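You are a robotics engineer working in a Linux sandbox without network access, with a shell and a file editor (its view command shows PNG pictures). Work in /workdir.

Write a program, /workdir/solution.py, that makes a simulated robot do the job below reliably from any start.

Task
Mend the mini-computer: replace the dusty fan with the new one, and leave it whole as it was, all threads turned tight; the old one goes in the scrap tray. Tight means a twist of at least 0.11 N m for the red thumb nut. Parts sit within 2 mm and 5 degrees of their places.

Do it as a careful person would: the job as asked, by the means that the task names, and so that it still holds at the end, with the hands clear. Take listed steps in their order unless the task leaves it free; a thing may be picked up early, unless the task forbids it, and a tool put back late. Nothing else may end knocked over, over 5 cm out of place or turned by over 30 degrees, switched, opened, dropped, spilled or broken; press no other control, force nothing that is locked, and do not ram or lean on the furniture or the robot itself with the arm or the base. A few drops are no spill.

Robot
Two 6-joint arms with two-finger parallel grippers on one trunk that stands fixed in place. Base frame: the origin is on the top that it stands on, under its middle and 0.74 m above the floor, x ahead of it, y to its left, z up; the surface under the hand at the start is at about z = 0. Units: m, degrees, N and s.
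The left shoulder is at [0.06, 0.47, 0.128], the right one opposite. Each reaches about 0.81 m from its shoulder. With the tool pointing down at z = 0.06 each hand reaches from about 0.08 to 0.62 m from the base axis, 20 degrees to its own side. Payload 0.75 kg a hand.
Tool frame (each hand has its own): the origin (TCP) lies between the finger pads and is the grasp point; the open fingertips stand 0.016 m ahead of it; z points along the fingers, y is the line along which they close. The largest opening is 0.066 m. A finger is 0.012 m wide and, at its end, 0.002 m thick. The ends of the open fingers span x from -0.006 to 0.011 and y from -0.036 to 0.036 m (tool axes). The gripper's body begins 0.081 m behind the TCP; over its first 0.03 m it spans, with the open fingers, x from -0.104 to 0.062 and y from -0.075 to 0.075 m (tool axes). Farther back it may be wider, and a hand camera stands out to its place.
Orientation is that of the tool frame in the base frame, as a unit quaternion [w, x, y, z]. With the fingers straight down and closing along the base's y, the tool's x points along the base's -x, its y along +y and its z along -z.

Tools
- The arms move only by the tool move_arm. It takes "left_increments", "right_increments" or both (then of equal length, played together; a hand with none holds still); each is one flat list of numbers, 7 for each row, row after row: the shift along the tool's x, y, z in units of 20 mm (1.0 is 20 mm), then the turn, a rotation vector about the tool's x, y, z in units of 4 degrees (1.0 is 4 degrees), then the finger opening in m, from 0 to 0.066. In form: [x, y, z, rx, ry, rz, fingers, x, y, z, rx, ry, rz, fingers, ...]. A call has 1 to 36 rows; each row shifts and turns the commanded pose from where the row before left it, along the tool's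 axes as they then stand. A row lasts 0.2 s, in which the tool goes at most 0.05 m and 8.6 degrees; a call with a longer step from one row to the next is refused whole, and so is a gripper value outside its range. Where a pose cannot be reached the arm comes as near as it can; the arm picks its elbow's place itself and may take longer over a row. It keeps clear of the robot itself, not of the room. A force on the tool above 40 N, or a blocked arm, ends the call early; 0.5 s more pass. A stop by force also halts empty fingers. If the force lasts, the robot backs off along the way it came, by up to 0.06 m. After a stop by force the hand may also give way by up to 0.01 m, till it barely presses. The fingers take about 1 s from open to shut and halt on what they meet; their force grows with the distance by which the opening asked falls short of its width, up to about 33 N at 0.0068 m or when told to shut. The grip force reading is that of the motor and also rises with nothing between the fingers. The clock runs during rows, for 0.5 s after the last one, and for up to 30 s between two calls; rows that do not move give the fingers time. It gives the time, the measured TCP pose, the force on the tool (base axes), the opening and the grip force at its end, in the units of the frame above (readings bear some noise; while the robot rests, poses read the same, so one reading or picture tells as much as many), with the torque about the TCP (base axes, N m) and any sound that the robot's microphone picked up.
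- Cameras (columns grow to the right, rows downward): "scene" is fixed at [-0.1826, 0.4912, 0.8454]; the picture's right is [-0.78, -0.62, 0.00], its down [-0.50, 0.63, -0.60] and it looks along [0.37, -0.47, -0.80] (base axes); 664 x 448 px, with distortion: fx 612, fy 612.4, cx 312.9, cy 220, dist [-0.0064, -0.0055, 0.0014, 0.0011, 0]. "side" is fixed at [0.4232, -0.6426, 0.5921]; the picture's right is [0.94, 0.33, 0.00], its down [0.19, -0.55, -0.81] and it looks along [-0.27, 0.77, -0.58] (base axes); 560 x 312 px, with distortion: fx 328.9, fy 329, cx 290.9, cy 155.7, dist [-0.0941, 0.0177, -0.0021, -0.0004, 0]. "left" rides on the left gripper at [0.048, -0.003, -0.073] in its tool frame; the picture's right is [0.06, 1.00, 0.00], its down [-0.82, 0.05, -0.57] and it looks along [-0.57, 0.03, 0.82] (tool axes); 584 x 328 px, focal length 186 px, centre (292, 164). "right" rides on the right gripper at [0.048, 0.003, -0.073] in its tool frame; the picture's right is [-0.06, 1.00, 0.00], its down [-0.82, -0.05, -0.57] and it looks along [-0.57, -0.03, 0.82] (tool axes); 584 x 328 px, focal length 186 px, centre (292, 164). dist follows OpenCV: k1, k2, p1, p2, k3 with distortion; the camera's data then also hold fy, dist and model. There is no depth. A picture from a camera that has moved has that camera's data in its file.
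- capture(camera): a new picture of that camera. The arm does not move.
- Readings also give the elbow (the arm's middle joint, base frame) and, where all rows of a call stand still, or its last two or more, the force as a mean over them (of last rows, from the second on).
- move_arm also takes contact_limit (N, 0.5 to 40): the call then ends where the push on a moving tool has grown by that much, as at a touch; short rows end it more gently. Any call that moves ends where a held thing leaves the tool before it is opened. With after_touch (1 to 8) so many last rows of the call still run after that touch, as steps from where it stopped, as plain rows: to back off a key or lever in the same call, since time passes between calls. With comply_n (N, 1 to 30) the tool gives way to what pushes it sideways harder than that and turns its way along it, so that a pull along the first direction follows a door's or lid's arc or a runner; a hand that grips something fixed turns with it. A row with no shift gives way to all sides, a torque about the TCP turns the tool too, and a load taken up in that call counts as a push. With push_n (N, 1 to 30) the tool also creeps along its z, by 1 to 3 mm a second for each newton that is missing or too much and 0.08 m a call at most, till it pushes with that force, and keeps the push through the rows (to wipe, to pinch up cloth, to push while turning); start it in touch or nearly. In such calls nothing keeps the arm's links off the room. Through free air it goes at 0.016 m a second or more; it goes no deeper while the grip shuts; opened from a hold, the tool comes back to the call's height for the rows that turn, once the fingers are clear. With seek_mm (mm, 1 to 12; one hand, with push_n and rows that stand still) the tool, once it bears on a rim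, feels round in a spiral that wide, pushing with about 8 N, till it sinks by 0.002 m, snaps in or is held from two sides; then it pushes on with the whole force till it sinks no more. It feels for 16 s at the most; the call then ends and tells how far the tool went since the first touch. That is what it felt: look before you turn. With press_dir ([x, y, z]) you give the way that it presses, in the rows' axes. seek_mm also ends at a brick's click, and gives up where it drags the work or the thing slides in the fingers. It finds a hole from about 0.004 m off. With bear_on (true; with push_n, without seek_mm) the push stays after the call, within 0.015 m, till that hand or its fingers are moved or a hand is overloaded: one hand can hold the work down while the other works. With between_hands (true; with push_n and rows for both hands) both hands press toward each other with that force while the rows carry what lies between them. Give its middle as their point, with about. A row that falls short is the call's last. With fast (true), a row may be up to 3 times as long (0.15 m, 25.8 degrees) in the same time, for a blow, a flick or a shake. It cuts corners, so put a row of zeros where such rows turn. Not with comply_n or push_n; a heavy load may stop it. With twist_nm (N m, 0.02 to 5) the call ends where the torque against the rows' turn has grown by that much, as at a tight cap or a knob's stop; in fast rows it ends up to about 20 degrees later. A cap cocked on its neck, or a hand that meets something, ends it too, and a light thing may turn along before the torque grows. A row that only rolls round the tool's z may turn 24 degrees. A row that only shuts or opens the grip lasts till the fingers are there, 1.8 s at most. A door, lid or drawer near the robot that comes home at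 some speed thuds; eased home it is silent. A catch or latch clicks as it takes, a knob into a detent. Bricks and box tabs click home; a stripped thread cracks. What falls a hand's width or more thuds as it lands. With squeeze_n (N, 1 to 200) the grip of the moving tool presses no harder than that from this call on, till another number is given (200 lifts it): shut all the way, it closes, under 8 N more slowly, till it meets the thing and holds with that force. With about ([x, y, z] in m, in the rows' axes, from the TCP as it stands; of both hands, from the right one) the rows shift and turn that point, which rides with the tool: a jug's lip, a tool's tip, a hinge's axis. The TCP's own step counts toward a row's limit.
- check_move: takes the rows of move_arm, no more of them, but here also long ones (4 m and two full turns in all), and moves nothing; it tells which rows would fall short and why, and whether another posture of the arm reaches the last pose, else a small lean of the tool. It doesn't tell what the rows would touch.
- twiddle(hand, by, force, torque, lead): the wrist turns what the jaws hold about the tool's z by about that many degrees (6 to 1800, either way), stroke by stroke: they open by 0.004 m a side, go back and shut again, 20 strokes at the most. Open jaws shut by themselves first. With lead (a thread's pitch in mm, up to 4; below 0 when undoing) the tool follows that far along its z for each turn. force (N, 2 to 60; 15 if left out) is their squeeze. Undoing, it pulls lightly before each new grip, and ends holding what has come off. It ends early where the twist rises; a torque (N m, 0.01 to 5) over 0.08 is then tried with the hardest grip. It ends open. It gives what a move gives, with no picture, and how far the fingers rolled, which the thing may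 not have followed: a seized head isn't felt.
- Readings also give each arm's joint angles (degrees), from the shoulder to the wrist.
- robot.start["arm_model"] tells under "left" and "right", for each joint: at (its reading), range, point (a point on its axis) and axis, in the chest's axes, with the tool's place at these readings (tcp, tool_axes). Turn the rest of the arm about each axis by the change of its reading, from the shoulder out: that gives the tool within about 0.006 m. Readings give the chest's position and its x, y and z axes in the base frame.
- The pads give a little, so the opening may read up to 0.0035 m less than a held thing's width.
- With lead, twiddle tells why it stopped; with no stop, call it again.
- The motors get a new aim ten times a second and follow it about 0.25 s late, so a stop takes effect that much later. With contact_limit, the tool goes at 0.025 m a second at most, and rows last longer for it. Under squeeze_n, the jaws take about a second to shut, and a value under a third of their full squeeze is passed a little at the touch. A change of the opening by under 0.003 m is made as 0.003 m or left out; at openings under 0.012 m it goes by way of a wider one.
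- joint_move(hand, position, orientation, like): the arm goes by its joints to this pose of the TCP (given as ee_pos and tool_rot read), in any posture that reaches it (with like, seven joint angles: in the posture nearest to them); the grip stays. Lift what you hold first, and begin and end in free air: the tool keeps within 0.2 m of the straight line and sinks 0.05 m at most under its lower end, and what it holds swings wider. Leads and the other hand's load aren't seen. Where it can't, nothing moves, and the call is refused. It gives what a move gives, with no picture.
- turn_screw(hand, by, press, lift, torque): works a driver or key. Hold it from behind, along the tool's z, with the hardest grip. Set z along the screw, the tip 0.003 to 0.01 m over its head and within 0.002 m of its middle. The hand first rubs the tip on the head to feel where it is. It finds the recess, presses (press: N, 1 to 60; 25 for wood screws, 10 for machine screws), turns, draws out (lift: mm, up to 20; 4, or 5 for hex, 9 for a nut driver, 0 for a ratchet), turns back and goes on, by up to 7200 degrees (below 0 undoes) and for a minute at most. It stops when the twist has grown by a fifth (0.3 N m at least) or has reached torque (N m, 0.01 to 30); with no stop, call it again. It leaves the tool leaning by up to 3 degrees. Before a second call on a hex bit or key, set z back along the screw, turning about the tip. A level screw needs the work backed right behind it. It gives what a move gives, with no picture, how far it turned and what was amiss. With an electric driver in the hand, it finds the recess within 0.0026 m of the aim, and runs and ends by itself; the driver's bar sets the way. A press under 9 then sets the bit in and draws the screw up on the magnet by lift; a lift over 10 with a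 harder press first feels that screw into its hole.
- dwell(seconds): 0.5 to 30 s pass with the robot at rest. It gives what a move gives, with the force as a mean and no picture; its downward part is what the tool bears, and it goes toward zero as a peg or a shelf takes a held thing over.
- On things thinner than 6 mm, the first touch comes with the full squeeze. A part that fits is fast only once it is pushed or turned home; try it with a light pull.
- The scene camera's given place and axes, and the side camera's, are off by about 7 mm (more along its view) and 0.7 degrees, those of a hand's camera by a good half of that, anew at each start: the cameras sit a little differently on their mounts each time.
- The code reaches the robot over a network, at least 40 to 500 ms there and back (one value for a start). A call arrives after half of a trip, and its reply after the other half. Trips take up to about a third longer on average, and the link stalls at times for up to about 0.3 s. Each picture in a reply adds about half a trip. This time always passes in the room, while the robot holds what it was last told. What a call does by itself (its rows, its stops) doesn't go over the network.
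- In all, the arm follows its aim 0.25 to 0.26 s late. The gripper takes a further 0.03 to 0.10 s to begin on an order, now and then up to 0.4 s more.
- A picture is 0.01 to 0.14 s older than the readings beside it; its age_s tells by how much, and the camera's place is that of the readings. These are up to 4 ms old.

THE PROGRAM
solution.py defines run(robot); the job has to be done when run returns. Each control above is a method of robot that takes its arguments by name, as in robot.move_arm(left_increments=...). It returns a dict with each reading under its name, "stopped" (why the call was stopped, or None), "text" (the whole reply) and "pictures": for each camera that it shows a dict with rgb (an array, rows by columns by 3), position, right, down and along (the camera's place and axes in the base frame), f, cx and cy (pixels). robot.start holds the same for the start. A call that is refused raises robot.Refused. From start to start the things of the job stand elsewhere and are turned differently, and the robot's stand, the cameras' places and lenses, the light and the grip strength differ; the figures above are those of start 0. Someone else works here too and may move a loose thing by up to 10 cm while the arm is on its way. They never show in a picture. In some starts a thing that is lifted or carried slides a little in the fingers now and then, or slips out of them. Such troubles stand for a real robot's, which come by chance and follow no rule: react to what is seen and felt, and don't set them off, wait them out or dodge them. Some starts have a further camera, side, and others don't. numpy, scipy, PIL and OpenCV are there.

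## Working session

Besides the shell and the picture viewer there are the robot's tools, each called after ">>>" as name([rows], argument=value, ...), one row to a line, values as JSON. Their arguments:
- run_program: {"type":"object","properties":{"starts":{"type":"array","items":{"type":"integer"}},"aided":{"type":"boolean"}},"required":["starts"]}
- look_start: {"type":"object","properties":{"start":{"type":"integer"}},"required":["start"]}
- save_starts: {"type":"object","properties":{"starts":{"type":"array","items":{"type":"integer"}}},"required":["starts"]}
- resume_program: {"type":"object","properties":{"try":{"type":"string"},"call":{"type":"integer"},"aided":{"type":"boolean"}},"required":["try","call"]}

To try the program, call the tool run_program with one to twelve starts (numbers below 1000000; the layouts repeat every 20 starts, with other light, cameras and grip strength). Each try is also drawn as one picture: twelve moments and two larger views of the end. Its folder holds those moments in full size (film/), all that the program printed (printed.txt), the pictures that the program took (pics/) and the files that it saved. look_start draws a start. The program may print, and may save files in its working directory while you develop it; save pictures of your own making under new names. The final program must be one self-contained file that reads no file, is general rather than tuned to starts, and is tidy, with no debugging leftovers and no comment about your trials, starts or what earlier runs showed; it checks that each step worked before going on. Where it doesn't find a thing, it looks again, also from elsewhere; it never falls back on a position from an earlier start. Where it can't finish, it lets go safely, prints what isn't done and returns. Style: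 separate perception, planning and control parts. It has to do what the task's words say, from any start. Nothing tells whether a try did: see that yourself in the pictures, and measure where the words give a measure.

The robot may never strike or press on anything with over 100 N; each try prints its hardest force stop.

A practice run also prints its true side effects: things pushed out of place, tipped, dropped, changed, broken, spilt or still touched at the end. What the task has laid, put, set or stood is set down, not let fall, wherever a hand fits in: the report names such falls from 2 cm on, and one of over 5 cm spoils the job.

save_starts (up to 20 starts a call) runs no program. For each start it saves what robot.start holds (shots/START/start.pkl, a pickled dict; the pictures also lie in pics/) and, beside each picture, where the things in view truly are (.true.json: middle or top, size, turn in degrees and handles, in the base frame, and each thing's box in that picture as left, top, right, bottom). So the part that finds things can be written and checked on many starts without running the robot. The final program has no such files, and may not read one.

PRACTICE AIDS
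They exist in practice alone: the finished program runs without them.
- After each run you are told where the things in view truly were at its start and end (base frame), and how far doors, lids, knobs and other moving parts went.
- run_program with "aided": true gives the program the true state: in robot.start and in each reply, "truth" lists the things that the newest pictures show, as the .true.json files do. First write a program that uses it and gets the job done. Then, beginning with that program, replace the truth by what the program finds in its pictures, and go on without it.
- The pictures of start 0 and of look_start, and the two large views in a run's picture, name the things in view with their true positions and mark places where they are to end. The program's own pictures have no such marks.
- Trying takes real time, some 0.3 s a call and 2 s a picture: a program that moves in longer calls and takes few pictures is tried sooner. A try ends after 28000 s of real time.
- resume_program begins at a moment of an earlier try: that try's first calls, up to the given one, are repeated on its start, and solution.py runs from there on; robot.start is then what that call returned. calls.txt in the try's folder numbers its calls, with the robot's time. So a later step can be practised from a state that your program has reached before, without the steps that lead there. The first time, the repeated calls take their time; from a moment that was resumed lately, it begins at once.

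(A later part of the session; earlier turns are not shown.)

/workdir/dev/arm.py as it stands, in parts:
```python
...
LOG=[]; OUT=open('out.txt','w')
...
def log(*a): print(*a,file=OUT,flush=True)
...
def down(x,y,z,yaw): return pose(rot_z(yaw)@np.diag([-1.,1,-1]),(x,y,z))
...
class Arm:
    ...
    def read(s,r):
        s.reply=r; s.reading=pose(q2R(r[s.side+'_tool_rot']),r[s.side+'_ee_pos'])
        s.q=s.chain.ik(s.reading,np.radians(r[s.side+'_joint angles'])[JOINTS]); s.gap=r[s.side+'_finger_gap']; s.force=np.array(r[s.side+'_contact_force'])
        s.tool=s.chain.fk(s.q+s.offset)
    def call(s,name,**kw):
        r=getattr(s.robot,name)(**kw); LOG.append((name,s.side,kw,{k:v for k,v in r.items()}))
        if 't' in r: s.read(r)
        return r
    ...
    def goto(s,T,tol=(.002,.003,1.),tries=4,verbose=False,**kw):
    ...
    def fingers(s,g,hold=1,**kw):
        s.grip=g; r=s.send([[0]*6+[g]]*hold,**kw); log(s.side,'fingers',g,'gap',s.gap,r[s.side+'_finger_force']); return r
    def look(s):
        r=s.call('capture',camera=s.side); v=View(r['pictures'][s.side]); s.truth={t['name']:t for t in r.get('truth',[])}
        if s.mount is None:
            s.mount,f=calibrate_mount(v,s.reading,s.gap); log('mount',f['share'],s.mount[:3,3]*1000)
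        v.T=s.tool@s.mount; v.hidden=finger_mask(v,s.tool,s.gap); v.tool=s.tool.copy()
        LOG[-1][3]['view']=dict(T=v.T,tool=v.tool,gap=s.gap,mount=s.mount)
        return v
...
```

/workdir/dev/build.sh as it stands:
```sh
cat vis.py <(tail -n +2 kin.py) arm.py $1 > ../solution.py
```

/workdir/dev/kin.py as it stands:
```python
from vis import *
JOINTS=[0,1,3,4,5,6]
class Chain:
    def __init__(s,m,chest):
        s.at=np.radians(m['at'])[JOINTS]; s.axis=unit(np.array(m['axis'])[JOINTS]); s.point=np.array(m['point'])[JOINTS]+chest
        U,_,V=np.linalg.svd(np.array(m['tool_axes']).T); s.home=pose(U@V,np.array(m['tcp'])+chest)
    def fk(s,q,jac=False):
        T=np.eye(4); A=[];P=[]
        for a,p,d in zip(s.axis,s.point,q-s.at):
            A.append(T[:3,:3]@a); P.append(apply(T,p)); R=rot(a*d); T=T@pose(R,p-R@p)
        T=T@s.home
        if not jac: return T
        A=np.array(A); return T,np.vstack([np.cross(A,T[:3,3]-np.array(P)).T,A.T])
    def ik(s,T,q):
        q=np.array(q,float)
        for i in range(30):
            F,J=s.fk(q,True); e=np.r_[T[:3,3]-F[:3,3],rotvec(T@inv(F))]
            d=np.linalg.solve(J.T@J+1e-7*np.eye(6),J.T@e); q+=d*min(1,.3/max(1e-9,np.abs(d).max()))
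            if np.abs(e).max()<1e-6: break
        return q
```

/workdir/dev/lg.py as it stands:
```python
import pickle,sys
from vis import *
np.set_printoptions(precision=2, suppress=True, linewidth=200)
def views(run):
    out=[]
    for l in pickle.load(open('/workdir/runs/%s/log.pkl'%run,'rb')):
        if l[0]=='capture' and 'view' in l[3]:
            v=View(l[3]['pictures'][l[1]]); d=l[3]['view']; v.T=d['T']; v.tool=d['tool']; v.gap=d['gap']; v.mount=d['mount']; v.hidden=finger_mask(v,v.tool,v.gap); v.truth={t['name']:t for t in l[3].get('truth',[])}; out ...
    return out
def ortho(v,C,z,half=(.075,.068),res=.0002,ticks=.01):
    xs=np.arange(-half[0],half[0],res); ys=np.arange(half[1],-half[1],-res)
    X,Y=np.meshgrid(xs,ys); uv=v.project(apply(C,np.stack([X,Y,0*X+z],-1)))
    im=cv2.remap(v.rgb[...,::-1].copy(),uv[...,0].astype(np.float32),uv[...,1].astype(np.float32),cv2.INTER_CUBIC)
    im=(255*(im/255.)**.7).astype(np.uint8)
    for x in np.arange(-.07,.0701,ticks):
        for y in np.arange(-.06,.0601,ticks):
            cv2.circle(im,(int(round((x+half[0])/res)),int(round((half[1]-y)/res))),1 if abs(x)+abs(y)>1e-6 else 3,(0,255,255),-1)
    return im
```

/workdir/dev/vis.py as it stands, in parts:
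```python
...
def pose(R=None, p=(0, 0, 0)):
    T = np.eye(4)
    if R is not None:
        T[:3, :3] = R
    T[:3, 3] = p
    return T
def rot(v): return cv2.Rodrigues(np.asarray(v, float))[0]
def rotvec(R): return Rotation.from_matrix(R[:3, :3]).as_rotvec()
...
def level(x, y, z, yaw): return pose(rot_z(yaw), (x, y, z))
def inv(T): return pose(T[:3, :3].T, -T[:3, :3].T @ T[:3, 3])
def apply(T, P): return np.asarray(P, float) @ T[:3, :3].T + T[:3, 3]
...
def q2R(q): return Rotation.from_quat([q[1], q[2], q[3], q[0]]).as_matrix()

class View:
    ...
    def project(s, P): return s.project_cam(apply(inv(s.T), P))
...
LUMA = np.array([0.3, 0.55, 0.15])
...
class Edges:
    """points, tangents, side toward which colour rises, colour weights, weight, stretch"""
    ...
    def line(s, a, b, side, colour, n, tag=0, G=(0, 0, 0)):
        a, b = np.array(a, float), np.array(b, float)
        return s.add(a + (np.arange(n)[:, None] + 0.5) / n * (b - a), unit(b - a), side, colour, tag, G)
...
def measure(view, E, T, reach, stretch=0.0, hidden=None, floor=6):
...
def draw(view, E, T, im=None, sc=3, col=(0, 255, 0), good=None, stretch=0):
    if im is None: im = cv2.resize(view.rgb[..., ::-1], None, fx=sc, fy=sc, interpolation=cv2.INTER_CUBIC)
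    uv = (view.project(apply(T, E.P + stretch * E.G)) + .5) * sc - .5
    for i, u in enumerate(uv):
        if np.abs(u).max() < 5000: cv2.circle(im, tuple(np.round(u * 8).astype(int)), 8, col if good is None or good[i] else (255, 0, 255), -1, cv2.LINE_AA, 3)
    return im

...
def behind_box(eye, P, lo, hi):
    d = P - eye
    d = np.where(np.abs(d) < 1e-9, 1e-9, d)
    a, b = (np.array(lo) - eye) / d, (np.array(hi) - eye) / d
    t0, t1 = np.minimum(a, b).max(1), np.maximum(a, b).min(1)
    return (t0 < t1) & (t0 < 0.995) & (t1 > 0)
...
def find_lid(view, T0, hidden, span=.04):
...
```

View /workdir/pics/z.png

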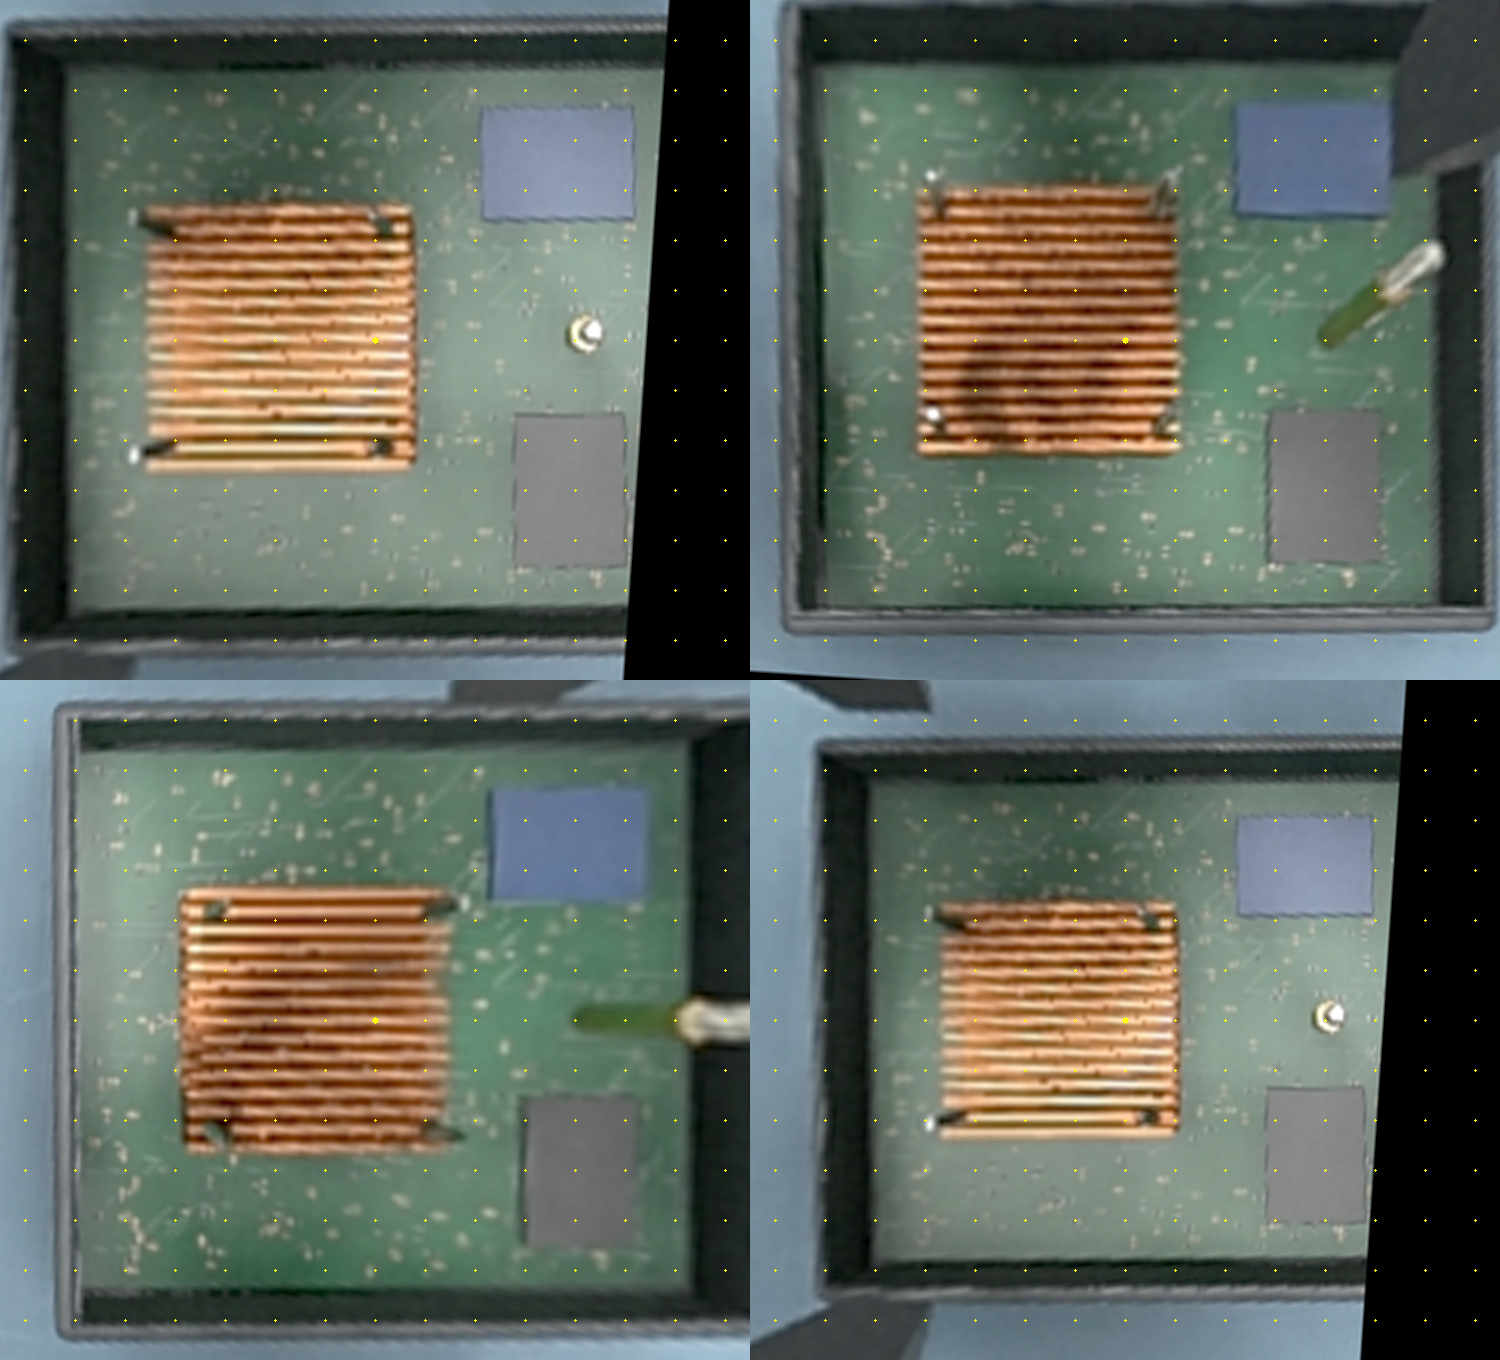

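```bash
cd /workdir/dev; cat >> lg.py <<'EOF'
from scipy.optimize import least_squares
def multifit(V,Ts,model,p0,fixed=(),visible=None,sp=1.5,sr=.4,reaches=(4,3,2,1.5,1.5),floor=5,prior=2.):
    names=[k for k in p0 if k not in fixed]; x=np.r_[[p0[k] for k in names],np.zeros(6*len(V))]; n=len(names); x0=x.copy()
    def un(x):
        p=dict(p0); p.update(zip(names,x[:n]))
        return p,[T@pose(rot(np.radians(d[3:])),d[:3]/1000) for T,d in zip(Ts,x[n:].reshape(-1,6))]
    for reach in reaches:
        p,TT=un(x); E=model(p); M=[]
        for v,T in zip(V,TT):
            q,nn,seen,ok,g=measure(v,E,T,reach,0,v.hidden,floor)
            if visible: ok=ok&visible(v,T,E)
            M.append((q,nn,ok))
        def res(x,split=False):
            p,TT=un(x); E=model(p)
            r=[((q-v.project(apply(T,E.P)))*nn).sum(1)*ok for v,T,(q,nn,ok) in zip(V,TT,M)]
            if split: return r
            return np.r_[np.concatenate(r)/.3,(x[:n]-x0[:n])/prior,(x[n:].reshape(-1,6)/[sp,sp,sp,sr,sr,sr]).ravel()]
        s=least_squares(res,x,loss='soft_l1',max_nfev=8); x=s.x
    p,TT=un(x); r=res(x,True); sd=np.sqrt(np.diag(np.linalg.inv(s.jac.T@s.jac)))
    print(' '.join('%s=%.2f(%.2f)'%(k,p[k],e) for k,e in zip(names,sd)))
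    for t in np.unique(E.id):
        print('tag',t,' '.join('%+.2f/%.2f'%(np.median(ri[m[2]&(E.id==t)]),np.median(np.abs(ri[m[2]&(E.id==t)]))) if (m[2]&(E.id==t)).any() else '    -    ' for ri,m in zip(r,M)))
    print(x[n:].reshape(-1,6))
    return p,TT,M
def rect(E,x0,x1,y0,y1,z,colour,n,tag,cut=1.5,sign=1):
    m=1e-3
    for x,s in ((x0,1),(x1,-1)): E.line((x*m,(y0+cut)*m,z*m),(x*m,(y1-cut)*m,z*m),(s*sign,0,0),colour,n,tag)
    for y,s in ((y0,1),(y1,-1)): E.line(((x0+cut)*m,y*m,z*m),((x1-cut)*m,y*m,z*m),(0,s*sign,0),colour,n,tag)
EOF
cat > t9.py <<'EOF'
from lg import *
V=views('010_start0')[9:16]
C=level(.1992,.0032,0,-33.6)
GREEN=np.array([-1,2,-1.])
def model(p):
    E=Edges()
    rect(E,-p['bx'],p['bx'],-p['by'],p['by'],p['bz'],LUMA,20,0,4)
    rect(E,-p['ox'],p['ox'],-p['oy'],p['oy'],p['oz'],[-.5,0,1],20,1,5,-1)
    rect(E,p['ax0'],p['ax1'],p['ay0'],p['ay1'],p['az'],[0,-1,1],8,2)
    rect(E,p['gx0'],p['gx1'],p['gy0'],p['gy1'],p['gz'],-GREEN,8,3)
    rect(E,p['hx']-p['hw'],p['hx']+p['hw'],p['hy']-p['hh'],p['hy']+p['hh'],p['hz'],[1,-1,0],12,4,5)
    return E
def vis(v,T,E):
    eye=apply(inv(T),v.T[:3,3]); out=(E.S*(eye-E.P)).sum(1)
    ok=np.ones(len(E.P),bool)
    ok[E.id==0]=out[E.id==0]>.003
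    ok[E.id==1]=out[E.id==1]<0
    ok[E.id>=2]=out[E.id>=2]>-.002
    return ok&((E.id==4)|~behind_box(eye,E.P,(-.042,-.026,0),(.01,.026,.025)))
p0=dict(bx=62,by=55,bz=8,ox=65,oy=58,oz=30,ax0=22,ax1=52,ay0=24,ay1=46,az=11,gx0=29,gx1=51,gy0=-45,gy1=-15,gz=11,hx=-16,hy=0,hw=24,hh=24,hz=23)
p,TT,M=multifit(V,[C]*len(V),model,p0,visible=vis,fixed=('ox',))
pickle.dump((p,TT),open('base.pkl','wb'))
ims=[draw(V[i],model(p),TT[i],good=M[i][2])[0:700,450:1300] for i in (1,2,4,6)]
cv2.imwrite('../pics/z.png',np.vstack([np.hstack(ims[:2]),np.hstack(ims[2:])]))
EOF
python3 t9.py
```

```text
bx=60.00(0.07) by=52.90(0.06) bz=10.37(0.54) oy=58.09(0.05) oz=25.89(0.53) ax0=21.00(0.10) ax1=51.10(0.15) ay0=24.00(2.00) ay1=45.11(0.11) az=12.40(0.60) gx0=27.08(0.11) gx1=49.00(0.16) gy0=-45.00(0.12) gy1=-14.98(0.10) gz=12.43(0.62) hx=-16.09(0.05) hy=0.04(0.04) hw=23.88(0.06) hh=24.53(0.05) hz=22.84(0.55)
tag 0 -0.05/0.12 +0.06/0.10 +0.16/0.16 -0.06/0.16 -0.05/0.16 -0.13/0.15 +0.08/0.13
tag 1 -0.07/0.10 -0.03/0.13 +0.13/0.13 -0.04/0.12 -0.04/0.10 -0.03/0.08 +0.07/0.12
tag 2 -0.01/0.05 -0.03/0.05 -0.00/0.07 +0.20/0.20 -0.15/0.15 -0.04/0.06 +0.02/0.05
tag 3 -0.05/0.20 -0.02/0.24 -0.01/0.10 +0.18/0.23 -0.00/0.15 +0.00/0.20 +0.06/0.12
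tag 4 -0.12/0.15 -0.11/0.16 +0.05/0.17 +0.03/0.12 +0.03/0.11 -0.04/0.10 +0.11/0.13
[[ 0.37  0.23  0.29  0.12  0.48  0.37]
 [-0.1   0.28  0.    0.08 -0.07  0.34]
 [-0.17  0.11  0.02  0.13  0.01  0.35]
 [ 0.42  0.25  0.27  0.06 -0.36  0.31]
 [ 0.11  0.26 -0.08 -0.02  0.18  0.37]
 [ 0.46  0.32  0.37  0.18 -0.12  0.21]
 [-0.05  0.17  0.22  0.15 -0.04  0.36]]
```

View /workdir/pics/z.png

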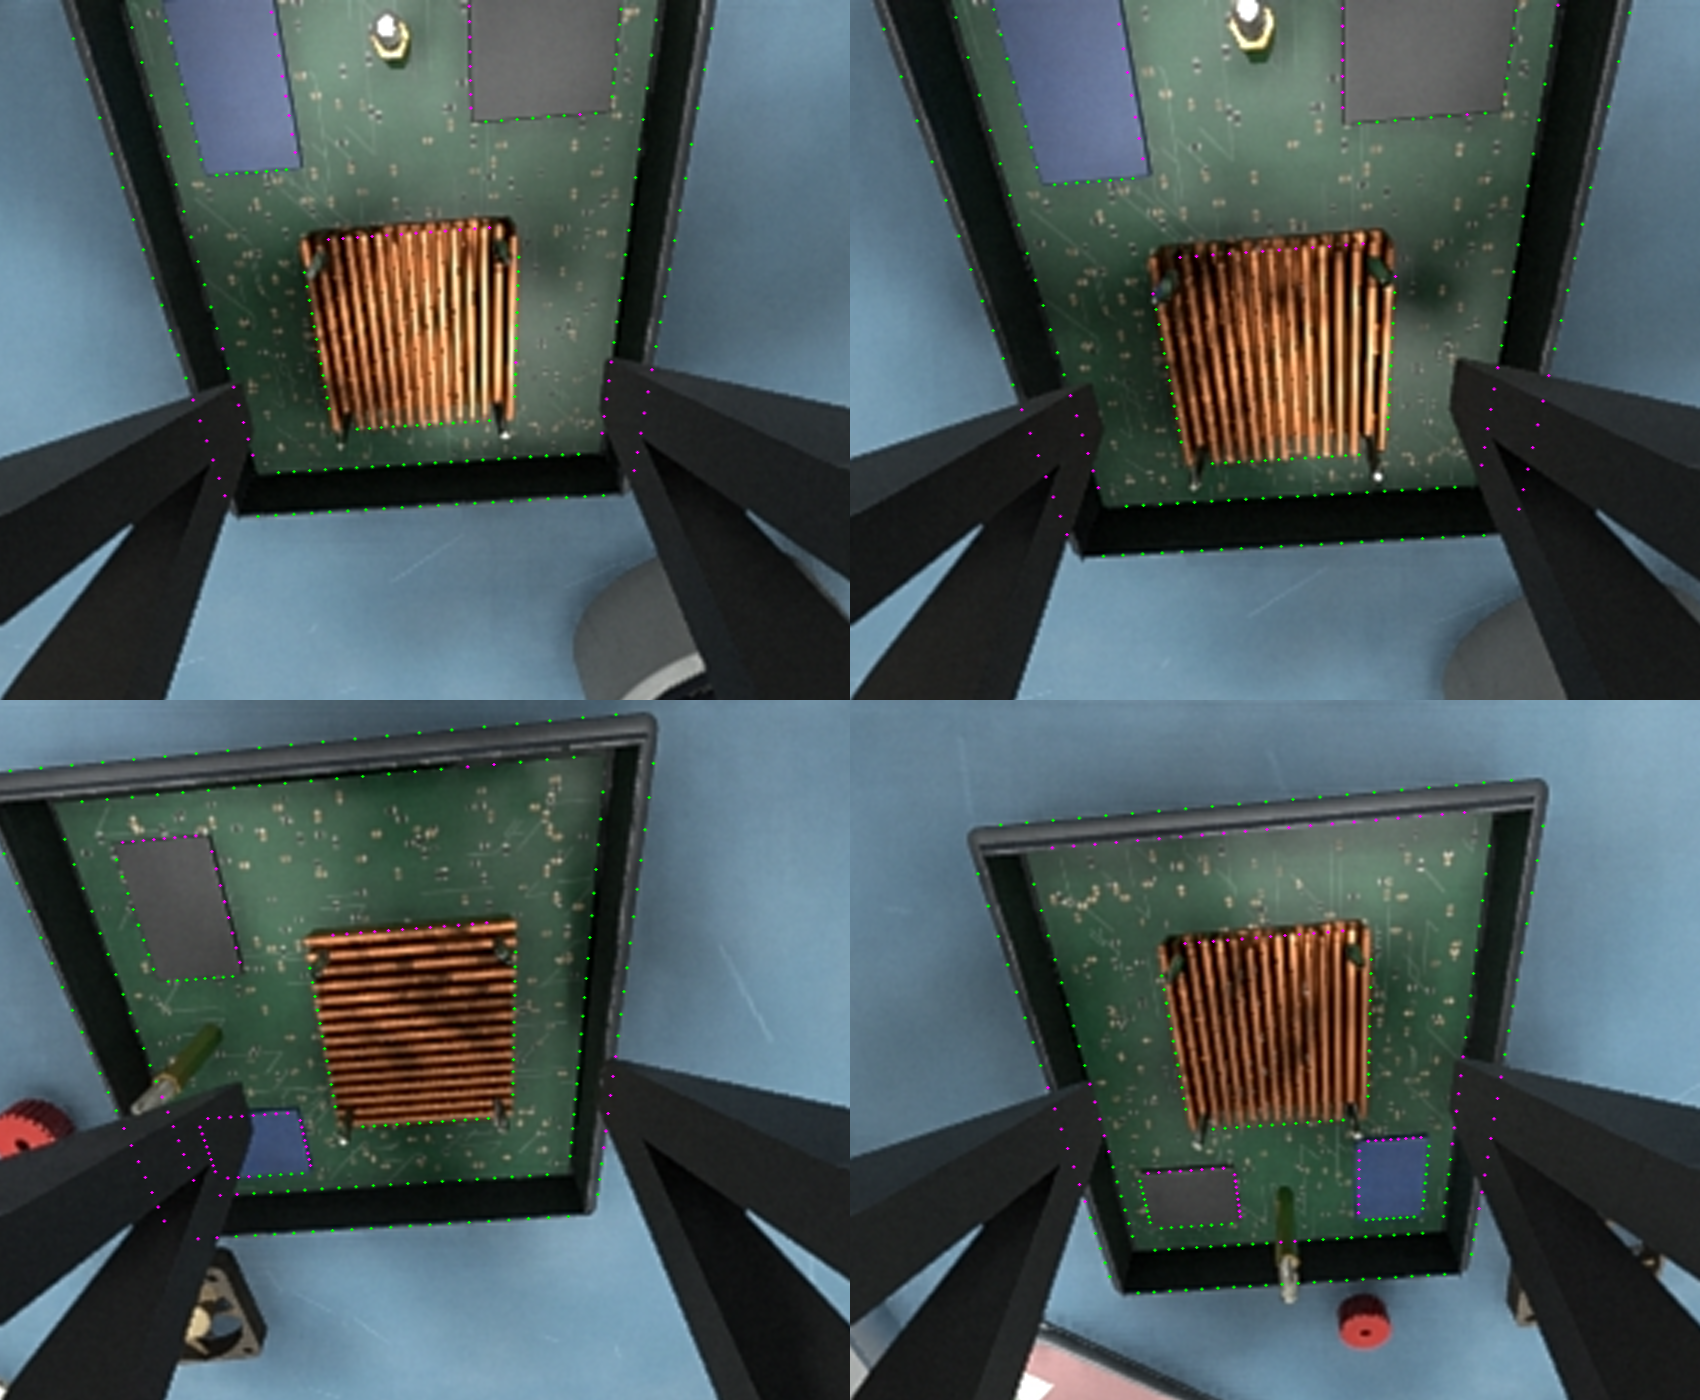

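```bash
cd /workdir/dev; cat > e8.py <<'EOF'
def run(robot):
    try:
        st=pickle.load(open('/workdir/shots/0/start.pkl','rb'))
        robot.start.setdefault('arm_model',st['arm_model'])
        a=Arm(robot,'right'); a.offset=np.radians([0,.4,.09,-1.11,-2.65,.55]); a.read(robot.start)
        r=a.call('joint_move',hand='right',position=list(a.reading[:3,3]),orientation=robot.start['right_tool_rot']); a.cmd=a.q.copy()
        b=Arm(robot,'left')
        r=b.call('joint_move',hand='left',position=list(b.reading[:3,3]),orientation=robot.start['left_tool_rot']); b.cmd=b.q.copy()
        C=level(.1992,.0032,0,-33.6)
        a.look()
        a.goto(C@down(-.01,0,.14,90),tries=1)
        for y,z,t in ((-.09,.06,20),(-.075,.05,35)):
            a.goto(C@down(-.01,y,.12,90)@pose(rot([0,-math.radians(t),0])),tries=1)
            a.goto(C@down(-.01,y,z,90)@pose(rot([0,-math.radians(t),0])),tries=2); a.look()
        a.goto(C@down(-.01,-.09,.14,90),tries=1)
        D=level(.141,-.2225,-.027,-33)
        a.goto(D@down(-.005,0,.13,180),tries=2)
        v=a.look(); f=find_lid(v,D,v.hidden,.02); D=f['T']; log(f['share'],D[:3,3]*1000,np.degrees(rotvec(D)))
        a.goto(D@down(-.005,0,.068,180),tol=(.001,.001,.7),tries=4,step=.01)
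        a.fingers(0,2,squeeze_n=25); a.look()
        a.goto(down(.2,-.15,.2,150),tries=1)
        a.goto(down(.22,-.02,.22,150),tries=1); a.look()
        b.goto(down(.22,.2,.12,-90),tries=1); b.look()
        for t,y in ((30,.14),(50,.1)):
            b.goto(down(.22,y,.10,-90)@pose(rot([0,-math.radians(t),0])),tries=2); b.look()
        b.goto(down(.22,.3,.2,-90),tries=1)
    finally: pickle.dump(LOG,open('log.pkl','wb'))
EOF
bash build.sh e8.py; tail -1 ../runs/010_start0/calls.txt
```

```text
191 281.5 s move_arm
```

```bash
cd /workdir/dev; sed -i 's/((30,.14),(50,.1))/((30,.15),(50,.125))/' e8.py; bash build.sh e8.py
```

```text
(no output)
```

>>> resume_program(try="010_start0", call=191, aided=true)

```text
start 0: the program crashed; ended at 326 s after 32 calls; force stops 0; side effects: pc lid is still touched; picture: runs/011_start0/film.png
truly, at the start (base frame, m): mini-computer middle [0.189, 0.007, 0.029], turned -31.0 degrees; new fan middle [0.368, -0.213, 0.014], turned -68.0 degrees; finned lid middle [0.189, 0.007, 0.046], turned -31.0 degrees; red thumb nut middle [0.223, -0.014, 0.058], turned -31.0 degrees; scrap top [0.265, 0.32, 0.004], turned -103.0 degrees; scrap tray middle [0.265, 0.32, 0.014], turned -103.0 degrees; mini-computer leaflet middle [0.52, 0.062, 0.133], turned -89.0 degrees; new parts tray middle [0.292, -0.18, 0.008], turned -76.0 degrees
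truly, at the end (base frame, m): mini-computer middle [0.189, 0.004, 0.029], turned -33.0 degrees; new fan middle [0.368, -0.213, 0.014], turned -68.0 degrees; finned lid middle [0.213, -0.019, 0.194], turned -29.0 degrees; red thumb nut middle [0.29, -0.029, 0.008], turned 109.0 degrees; dusty fan middle [0.32, 0.053, 0.006], turned -30.0 degrees; scrap top [0.265, 0.32, 0.004], turned -103.0 degrees; scrap tray middle [0.265, 0.32, 0.014], turned -103.0 degrees; new parts tray middle [0.292, -0.18, 0.008], turned -76.0 degrees; mini-computer leaflet middle [0.52, 0.062, 0.133], turned -89.0 degrees
Traceback (most recent call last):
  File "solution.py", line 361, in run
    b.goto(down(.22,.3,.2,-90),tries=1)
    ~~~~~~^^^^^^^^^^^^^^^^^^^^^^^^^^^^^
  File "solution.py", line 296, in goto
    r=s.nudge(d,boost,**kw)
  File "solution.py", line 281, in nudge
    return s.drive(np.where(d>tol,d+s.up+boost,np.where(d<-tol,d-s.dn-boost,0)),**kw)
           ~~~~~~~^^^^^^^^^^^^^^^^^^^^^^^^^^^^^^^^^^^^^^^^^^^^^^^^^^^^^^^^^^^^^^^^^^^
  File "solution.py", line 271, in drive
    r=s.send(s.rows(s.cmd,s.cmd+dc,s.grip,step)+[[0]*6+[s.grip]]*hold,**kw)
  File "solution.py", line 266, in send
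    r=s.call('move_arm',**{s.side+'_increments':[float(x) for row in rows[i:i+36] for x in row]},**kw)
  File "solution.py", line 246, in call
    r=getattr(s.robot,name)(**kw); LOG.append((name,s.side,kw,{k:v for k,v in r.items()}))
Refused: row 9 steps farther than a row can; nothing moved
```

```bash
cd /workdir; P=runs/011_start0/pics; ls $P/*.png | xargs -n1 basename | tr '\n' ' '; cat runs/011_start0/out.txt | cut -c1-200 | grep -v goto; F=($(ls $P/*.png)); python3 - <<'EOF'
import cv2,glob,numpy as np
F=sorted(glob.glob('/workdir/runs/011_start0/pics/*.png'))
ims=[cv2.imread(F[i]) for i in (1,2,-2,-1)]
ims=[(255*(i/255.)**.6).astype(np.uint8) for i in ims]
ims=[cv2.resize(i[20:280,112:472],None,fx=2.2,fy=2.2,interpolation=cv2.INTER_CUBIC) for i in ims]
cv2.imwrite('/workdir/pics/z.png',np.vstack([np.hstack(ims[:2]),np.hstack(ims[2:])]))
EOF
```

```text
230_right.png 235_right.png 239_right.png 244_right.png 250_right.png 253_right.png 256_left.png 259_left.png 261_left.png mount 0.945 [ 47.85   3.29 -79.49]
1.0 [ 144.77 -222.49  -26.74] [ -0.02  -0.07 -33.4 ]
right fingers 0 gap 0.0416 22.8
mount 0.935 [ 48.16  -1.48 -72.73]
```

View /workdir/pics/z.png

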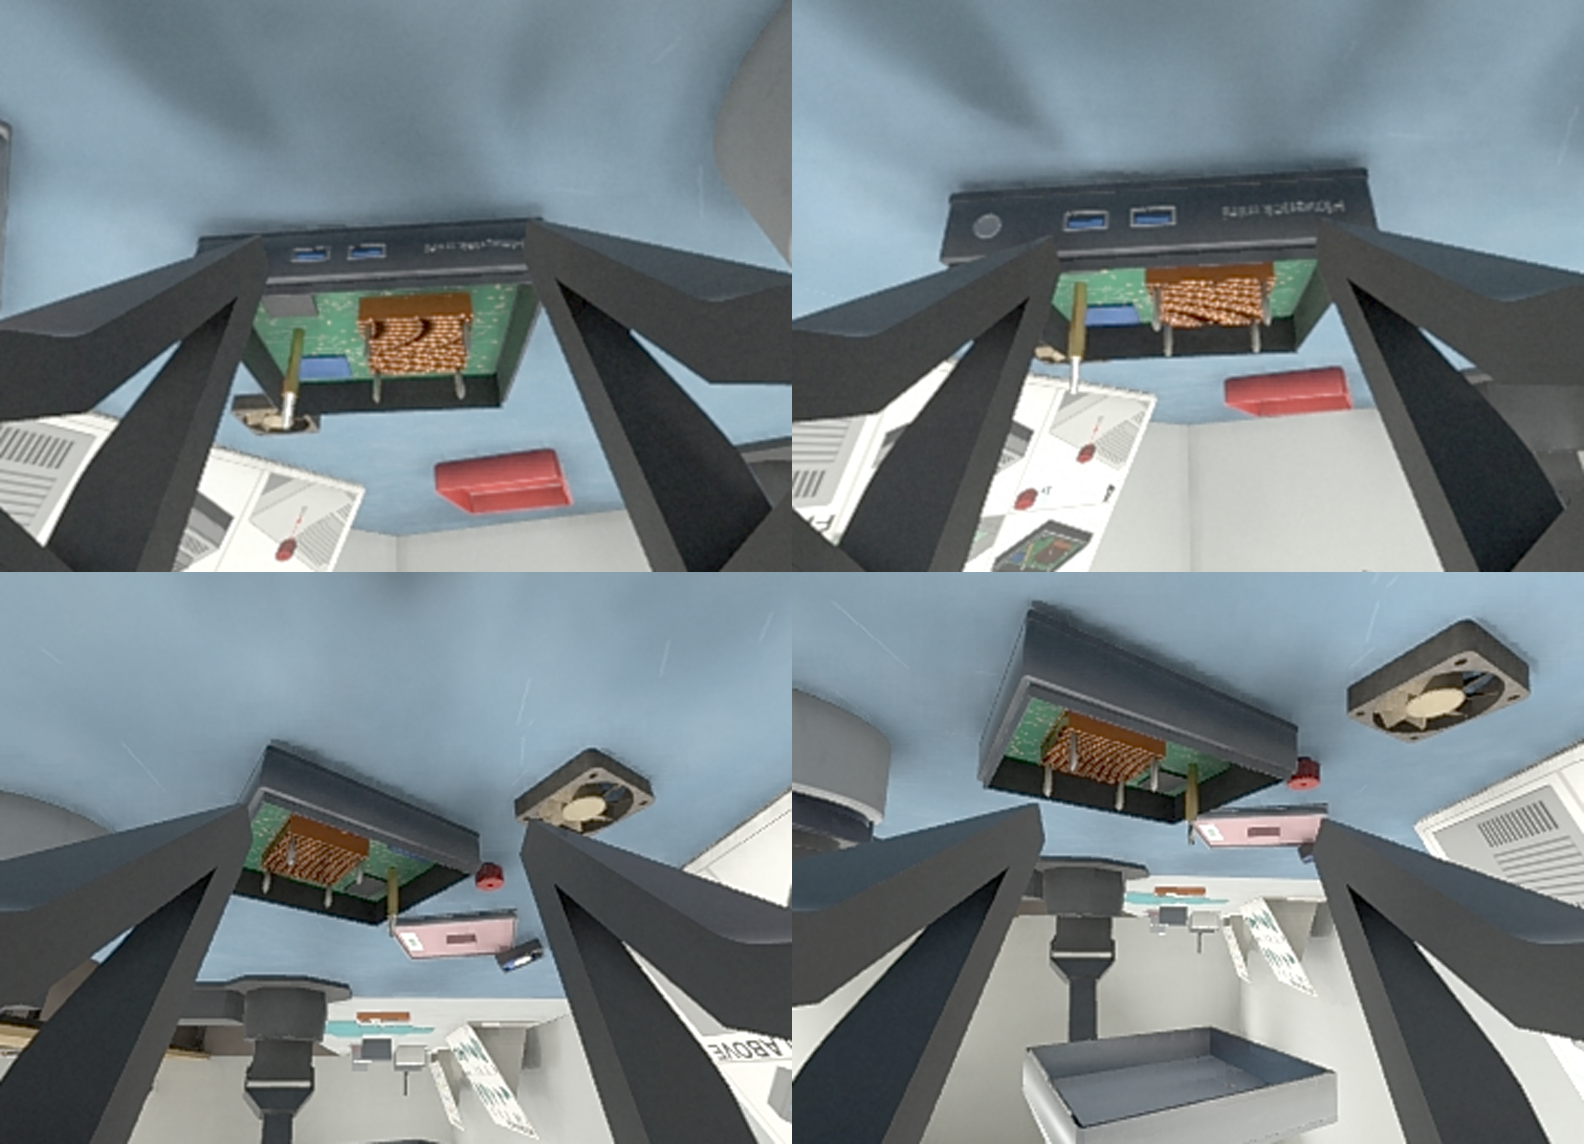

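```bash
cd /workdir/dev; cat > t10.py <<'EOF'
from lg import *
V=views('011_start0'); W=views('009_start0'); U=views('010_start0')
print(len(W))
def up(v,box,s): return cv2.resize((255*(v.rgb[box[1]:box[3],box[0]:box[2],::-1]/255.)**.7).astype(np.uint8),None,fx=s,fy=s,interpolation=cv2.INTER_CUBIC)
a=up(V[5],(92,0,492,260),2); b=up(W[18],(92,0,492,260),2)
D=level(.14477,-.22249,-.02674,-33.4)
f=find_lid(V[4],D,V[4].hidden,.008)
c=ortho(V[4],f['T']@pose(None,(.04,0,0)),.05,(.01,.013),.00005,.002)
d=ortho(U[4],level(.1992,.0032,0,-33.6)@pose(None,(-.016,0,0)),.045,(.03,.026),.0001,.005)
e=up(V[2],(220,95,370,225),4)
cv2.imwrite('../pics/z.png',np.vstack([np.hstack([a,b]),np.hstack([c[:520,:400],d[:520,:600],e])]))
EOF
python3 t10.py
```

```text
28
```

View /workdir/pics/z.png

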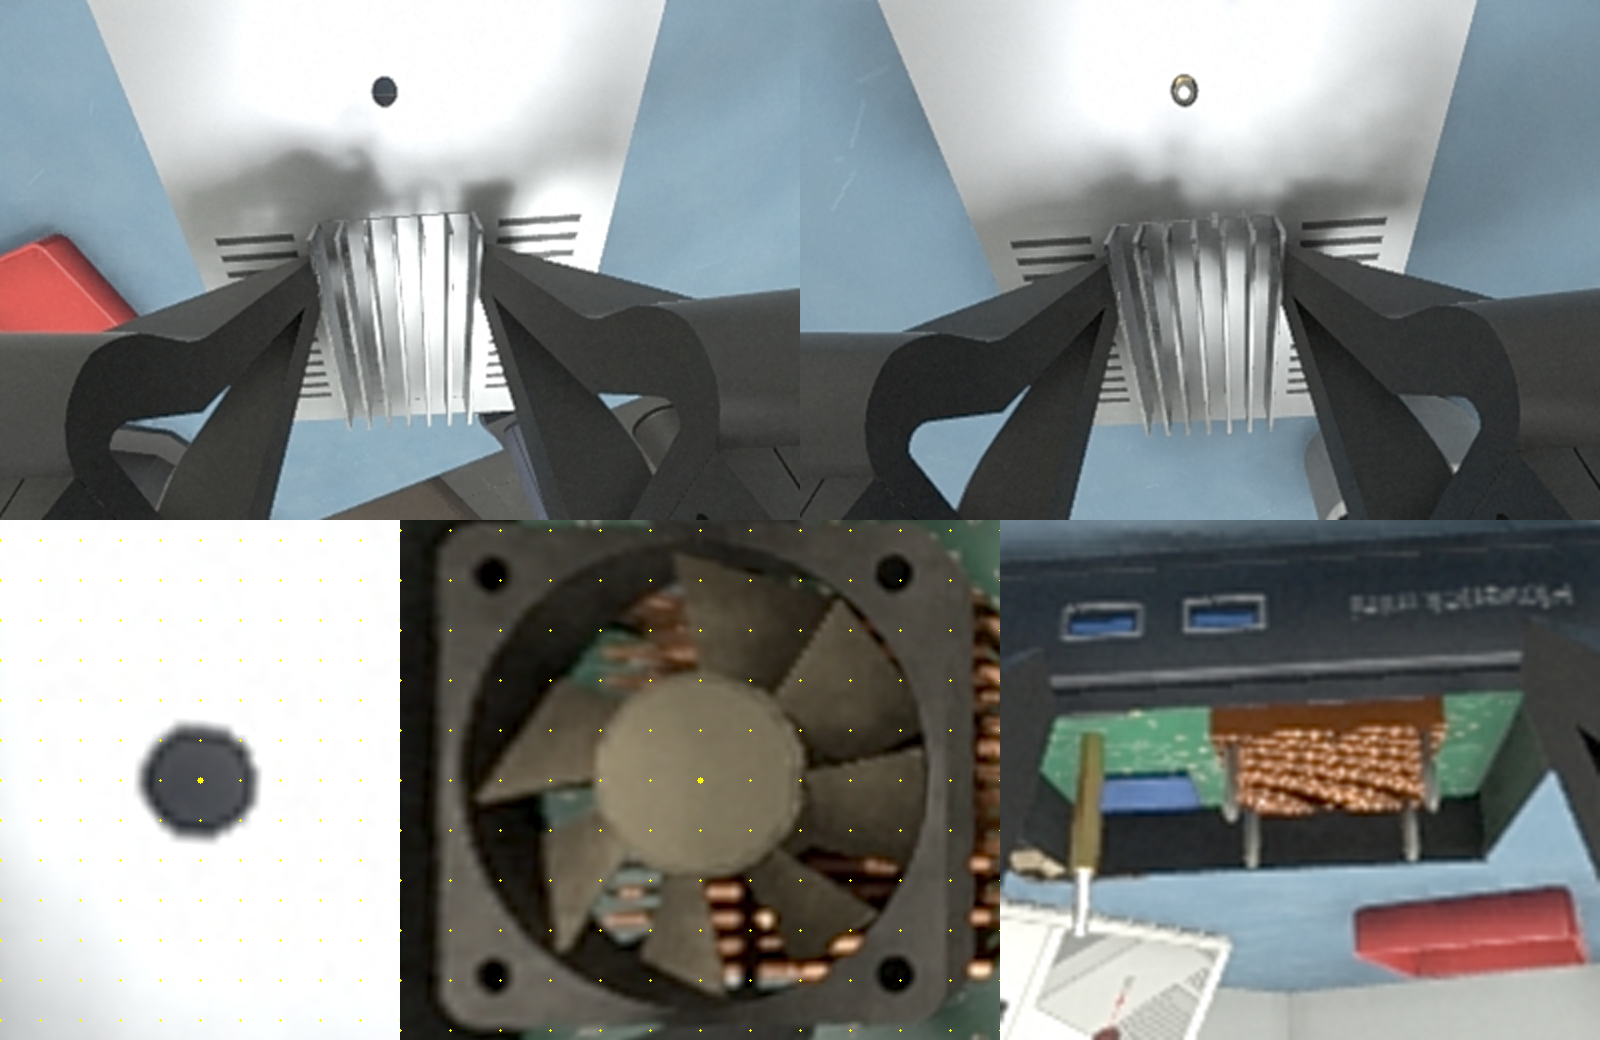

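```bash
cd /workdir/dev; cat > t11.py <<'EOF'
from lg import *
from kin import *
def track(run,side,start):
    st=pickle.load(open('/workdir/shots/%d/start.pkl'%start,'rb'))
    ch=Chain(st['arm_model'][side],np.array(st['chest position']))
    Cm=pose(q2R(st[side+'_tool_rot']),st[side+'_ee_pos']); c=ch.ik(Cm,np.radians(st[side+'_joint angles'])[JOINTS]); out=[]
    for name,sd,kw,r in pickle.load(open('/workdir/runs/%s/log.pkl'%run,'rb')):
        if name!='move_arm' or sd!=side: continue
        for row in np.reshape(kw[side+'_increments'],(-1,7)):
            Cm=Cm@pose(rot(np.radians(row[3:6]*4)),row[:3]*.02); c=ch.ik(Cm,c)
        q=ch.ik(pose(q2R(r[side+'_tool_rot']),r[side+'_ee_pos']),np.radians(r[side+'_joint angles'])[JOINTS])
        J=ch.fk(q,True)[1]; F=r.get(side+'_mean force') or r[side+'_contact_force']
        out.append((r['t'],c.copy(),q,J.T@np.r_[r[side+'_contact_force'],r[side+'_moment']],r[side+'_contact_force']))
    return ch,out
if __name__=='__main__':
  for run,s in (('009_start0',0),('008_start8',8)):
    ch,o=track(run,'right',s)
    D=np.degrees([c-q for t,c,q,tau,F in o]); Tq=np.array([x[3] for x in o]); Q=np.degrees([x[2] for x in o])
    for j in range(6):
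        A=np.c_[D[:,j],np.ones(len(D))]; x=np.linalg.lstsq(A,Tq[:,j],rcond=None)[0]
        print(j,'Nm/deg %.3f off %.2f'%tuple(x),'res %.3f'%np.std(Tq[:,j]-A@x),'c-q pct',np.percentile(D[:,j],[2,25,50,75,98]))
    if s==0:
      for k in range(60,97): print('%.1f'%o[k][0],D[k],Q[k]-Q[k-1],o[k][4])
EOF
python3 t11.py
```

```text
0 Nm/deg -0.639 off -0.00 res 0.281 c-q pct [-0.29 -0.1   0.    0.06  0.25]
1 Nm/deg -1.354 off -0.52 res 1.325 c-q pct [-1.94 -1.05 -0.49  0.42  0.81]
2 Nm/deg -4.465 off 0.92 res 1.617 c-q pct [-0.47  0.15  0.33  0.47  1.02]
3 Nm/deg -0.209 off 0.08 res 0.135 c-q pct [-0.01  0.2   0.29  0.42  0.68]
4 Nm/deg -0.129 off -0.25 res 1.177 c-q pct [-0.72 -0.31 -0.16 -0.01  0.34]
5 Nm/deg -0.041 off -0.01 res 0.030 c-q pct [-1.   -0.55 -0.34 -0.14  0.19]
132.9 [-0.03  0.42  0.15  0.13 -0.26 -0.09] [ -7.76   3.66  -6.47   0.41   2.69 220.96] [-3.5, -5.4, 0.7]
134.6 [ 0.2   0.79  0.37 -0.01 -0.   -0.12] [ -0.03   3.71   6.95  -0.25 -10.57   0.35] [1.7, 3.4, 4.8]
136.4 [ 0.22  0.85  0.33  0.03 -0.01 -0.27] [ 0.07  1.53  0.91 -0.11 -1.99  0.06] [1.6, 3.0, 4.2]
138.2 [ 0.25  0.82  0.34  0.03  0.01 -0.23] [-0.04  0.03 -0.01 -0.   -0.02 -0.04] [0.6, 0.7, 0.8]
140.1 [ 0.19 -1.53 -0.29  0.14  0.07 -0.41] [ 0.12 -4.16 -7.37 -0.04 12.45  0.13] [-0.3, -2.1, -6.4]
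141.9 [ 0.15 -1.59 -0.12  0.25 -0.24 -0.48] [ 0.05  0.06 -0.17 -0.11  0.31  0.07] [-3.7, -9.2, -3.0]
147.2 [ 0.07 -1.47 -0.    0.58  0.01 -0.78] [  12.63   -2.5     1.07   -0.22    0.33 -134.22] [-0.7, -4.1, -6.0]
148.7 [ 0.04  0.59  0.6   0.52 -0.19 -0.44] [ 0.02  0.7   2.07  0.34 -3.58 -0.56] [1.3, 3.8, 5.5]
149.9 [ 0.02  0.43  0.78  0.35 -0.32 -0.25] [ 0.01  0.16  1.15  0.01 -0.74  0.24] [0.4, 4.3, 4.2]
151.8 [ 0.02  0.42  1.    0.22 -0.53 -0.27] [ 0.    1.28  1.21  0.02 -2.15  0.18] [0.9, 3.3, 4.7]
153.7 [ 0.08  0.41  0.68  0.34 -0.09 -0.23] [-0.06  0.01  0.32 -0.12 -0.44 -0.04] [2.4, 9.8, 11.1]
156.3 [ 0.18 -2.06 -0.07  0.46 -0.1  -0.11] [ 0.02 -0.41 -2.25 -0.12  3.92 -0.11] [-0.1, -2.9, -7.5]
157.7 [ 0.08 -2.01 -0.22  0.47 -0.06 -0.55] [ 0.2  -0.93 -0.17  0.12 -0.17  0.55] [1.8, 5.5, -6.8]
159.8 [-0.24 -1.92 -0.46  0.72  0.17 -0.87] [ 0.03 -1.47 -5.23 -0.25  6.7  -0.19] [0.4, -0.9, -9.1]
163.0 [-0.69 -0.82  0.34  0.76  0.34 -1.22] [ -1.62 -44.72  57.22   0.24 -14.19  -1.76] [2.2, 9.0, -0.8]
164.8 [-0.45  0.72  0.23  0.43  0.22 -1.03] [ -0.72   8.07   8.67   0.35 -14.78  -0.56] [-0.9, -1.0, 1.6]
166.6 [-0.16  0.52  0.57  0.23 -0.07 -0.93] [ 0.12  2.84  1.39 -0.2  -4.36  0.16] [-0.6, 1.2, 4.5]
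168.3 [-0.16  0.45  0.62  0.24 -0.16 -0.79] [-0.    0.07 -0.05 -0.01  0.09 -0.14] [-0.6, 1.0, 1.1]
170.4 [-0.14 -0.45 -0.54  0.45  0.56 -0.69] [  0.16 -11.3  -10.34  -0.3   20.72   0.05] [1.4, 0.1, -7.6]
173.4 [-0.02  0.5  -0.07  0.52  0.06 -0.56] [  2.29  45.91 -59.81   0.16  15.24   2.39] [-4.3, -16.3, -5.0]
175.0 [ 0.1   0.65  0.52  0.5  -0.27 -0.32] [  0.02   1.61   8.94   0.02 -11.24  -0.06] [1.3, 4.7, 5.1]
176.9 [ 0.01 -1.74 -0.16  0.5   0.02 -0.51] [ 0.23 -1.48 -8.18  0.   10.46  0.41] [-0.4, -1.3, -6.2]
180.4 [-0.19 -1.5  -0.14  0.53  0.1  -0.1 ] [-0.07 -1.   -0.29  0.04  0.21 89.38] [1.8, 7.0, -2.7]
182.3 [-0.23  0.63  0.43  0.66 -0.12 -0.56] [ -0.03   2.1    8.47  -0.13 -10.74   0.87] [0.5, 4.4, 5.2]
183.5 [-0.21  0.62  0.56  0.67 -0.18 -0.99] [-0.02  0.01  0.83  0.08 -0.92 -0.05] [-0.3, 4.0, 4.5]
185.3 [-0.1  -1.45 -0.5   0.51  0.33 -0.66] [-0.1  -1.4  -8.65  0.22 11.27 -0.74] [-0.9, -3.0, -6.9]
188.9 [-0.08 -1.22 -0.16  0.37  0.02 -0.34] [-0.02 -0.24 -1.73  0.18  1.47 89.96] [1.1, 3.7, -4.3]
190.1 [-0.11 -1.2   0.63  0.43 -0.37 -0.49] [ 0.04 -0.02  0.36 -0.22 -0.34  0.4 ] [4.9, 16.7, 3.5]
191.9 [-0.07  0.8   0.38  0.43 -0.3  -0.54] [  0.07   1.49   9.61  -0.1  -11.79  -0.05] [1.2, 2.6, 5.0]
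193.1 [-0.04  0.7  -0.24  0.42 -0.19 -0.5 ] [-0.03  0.74 -0.06  0.01  0.01 -0.04] [-3.3, -10.2, 0.4]
195.0 [ 0.1  -1.51 -0.34  0.33 -0.02 -0.34] [-0.08 -1.88 -8.63  0.09 10.86 -0.09] [-0.4, -1.2, -6.2]Traceback (most recent call last):
  File "/workdir/dev/t11.py", line 23, in <module>
    for k in range(60,97): print('%.1f'%o[k][0],D[k],Q[k]-Q[k-1],o[k][4])
                                        ~^^^
IndexError: list index out of range
```

>>> save_starts(starts=[20,21,22,23,24,25,26,27,28,29,30,31,32,33,34,35,36,37,38,39])

```text
shots/20: start.pkl, pics/000_scene.true.json, pics/000_right.true.json, pics/000_left.true.json, pics/000_side.true.json
shots/21: start.pkl, pics/000_scene.true.json, pics/000_right.true.json, pics/000_left.true.json, pics/000_side.true.json
shots/22: start.pkl, pics/000_scene.true.json, pics/000_right.true.json, pics/000_left.true.json, pics/000_side.true.json
shots/23: start.pkl, pics/000_scene.true.json, pics/000_right.true.json, pics/000_left.true.json, pics/000_side.true.json
shots/24: start.pkl, pics/000_scene.true.json, pics/000_right.true.json, pics/000_left.true.json, pics/000_side.true.json
shots/25: start.pkl, pics/000_scene.true.json, pics/000_right.true.json, pics/000_left.true.json, pics/000_side.true.json
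shots/26: start.pkl, pics/000_scene.true.json, pics/000_right.true.json, pics/000_left.true.json, pics/000_side.true.json
shots/27: start.pkl, pics/000_scene.true.json, pics/000_right.true.json, pics/000_left.true.json, pics/000_side.true.json
shots/28: start.pkl, pics/000_scene.true.json, pics/000_right.true.json, pics/000_left.true.json, pics/000_side.true.json
shots/29: start.pkl, pics/000_scene.true.json, pics/000_right.true.json, pics/000_left.true.json, pics/000_side.true.json
shots/30: start.pkl, pics/000_scene.true.json, pics/000_right.true.json, pics/000_left.true.json, pics/000_side.true.json
shots/31: start.pkl, pics/000_scene.true.json, pics/000_right.true.json, pics/000_left.true.json, pics/000_side.true.json
shots/32: start.pkl, pics/000_scene.true.json, pics/000_right.true.json, pics/000_left.true.json, pics/000_side.true.json
shots/33: start.pkl, pics/000_scene.true.json, pics/000_right.true.json, pics/000_left.true.json, pics/000_side.true.json
shots/34: start.pkl, pics/000_scene.true.json, pics/000_right.true.json, pics/000_left.true.json, pics/000_side.true.json
shots/35: start.pkl, pics/000_scene.true.json, pics/000_right.true.json, pics/000_left.true.json, pics/000_side.true.json
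shots/36: start.pkl, pics/000_scene.true.json, pics/000_right.true.json, pics/000_left.true.json, pics/000_side.true.json
shots/37: start.pkl, pics/000_scene.true.json, pics/000_right.true.json, pics/000_left.true.json, pics/000_side.true.json
shots/38: start.pkl, pics/000_scene.true.json, pics/000_right.true.json, pics/000_left.true.json, pics/000_side.true.json
shots/39: start.pkl, pics/000_scene.true.json, pics/000_right.true.json, pics/000_left.true.json, pics/000_side.true.json
```

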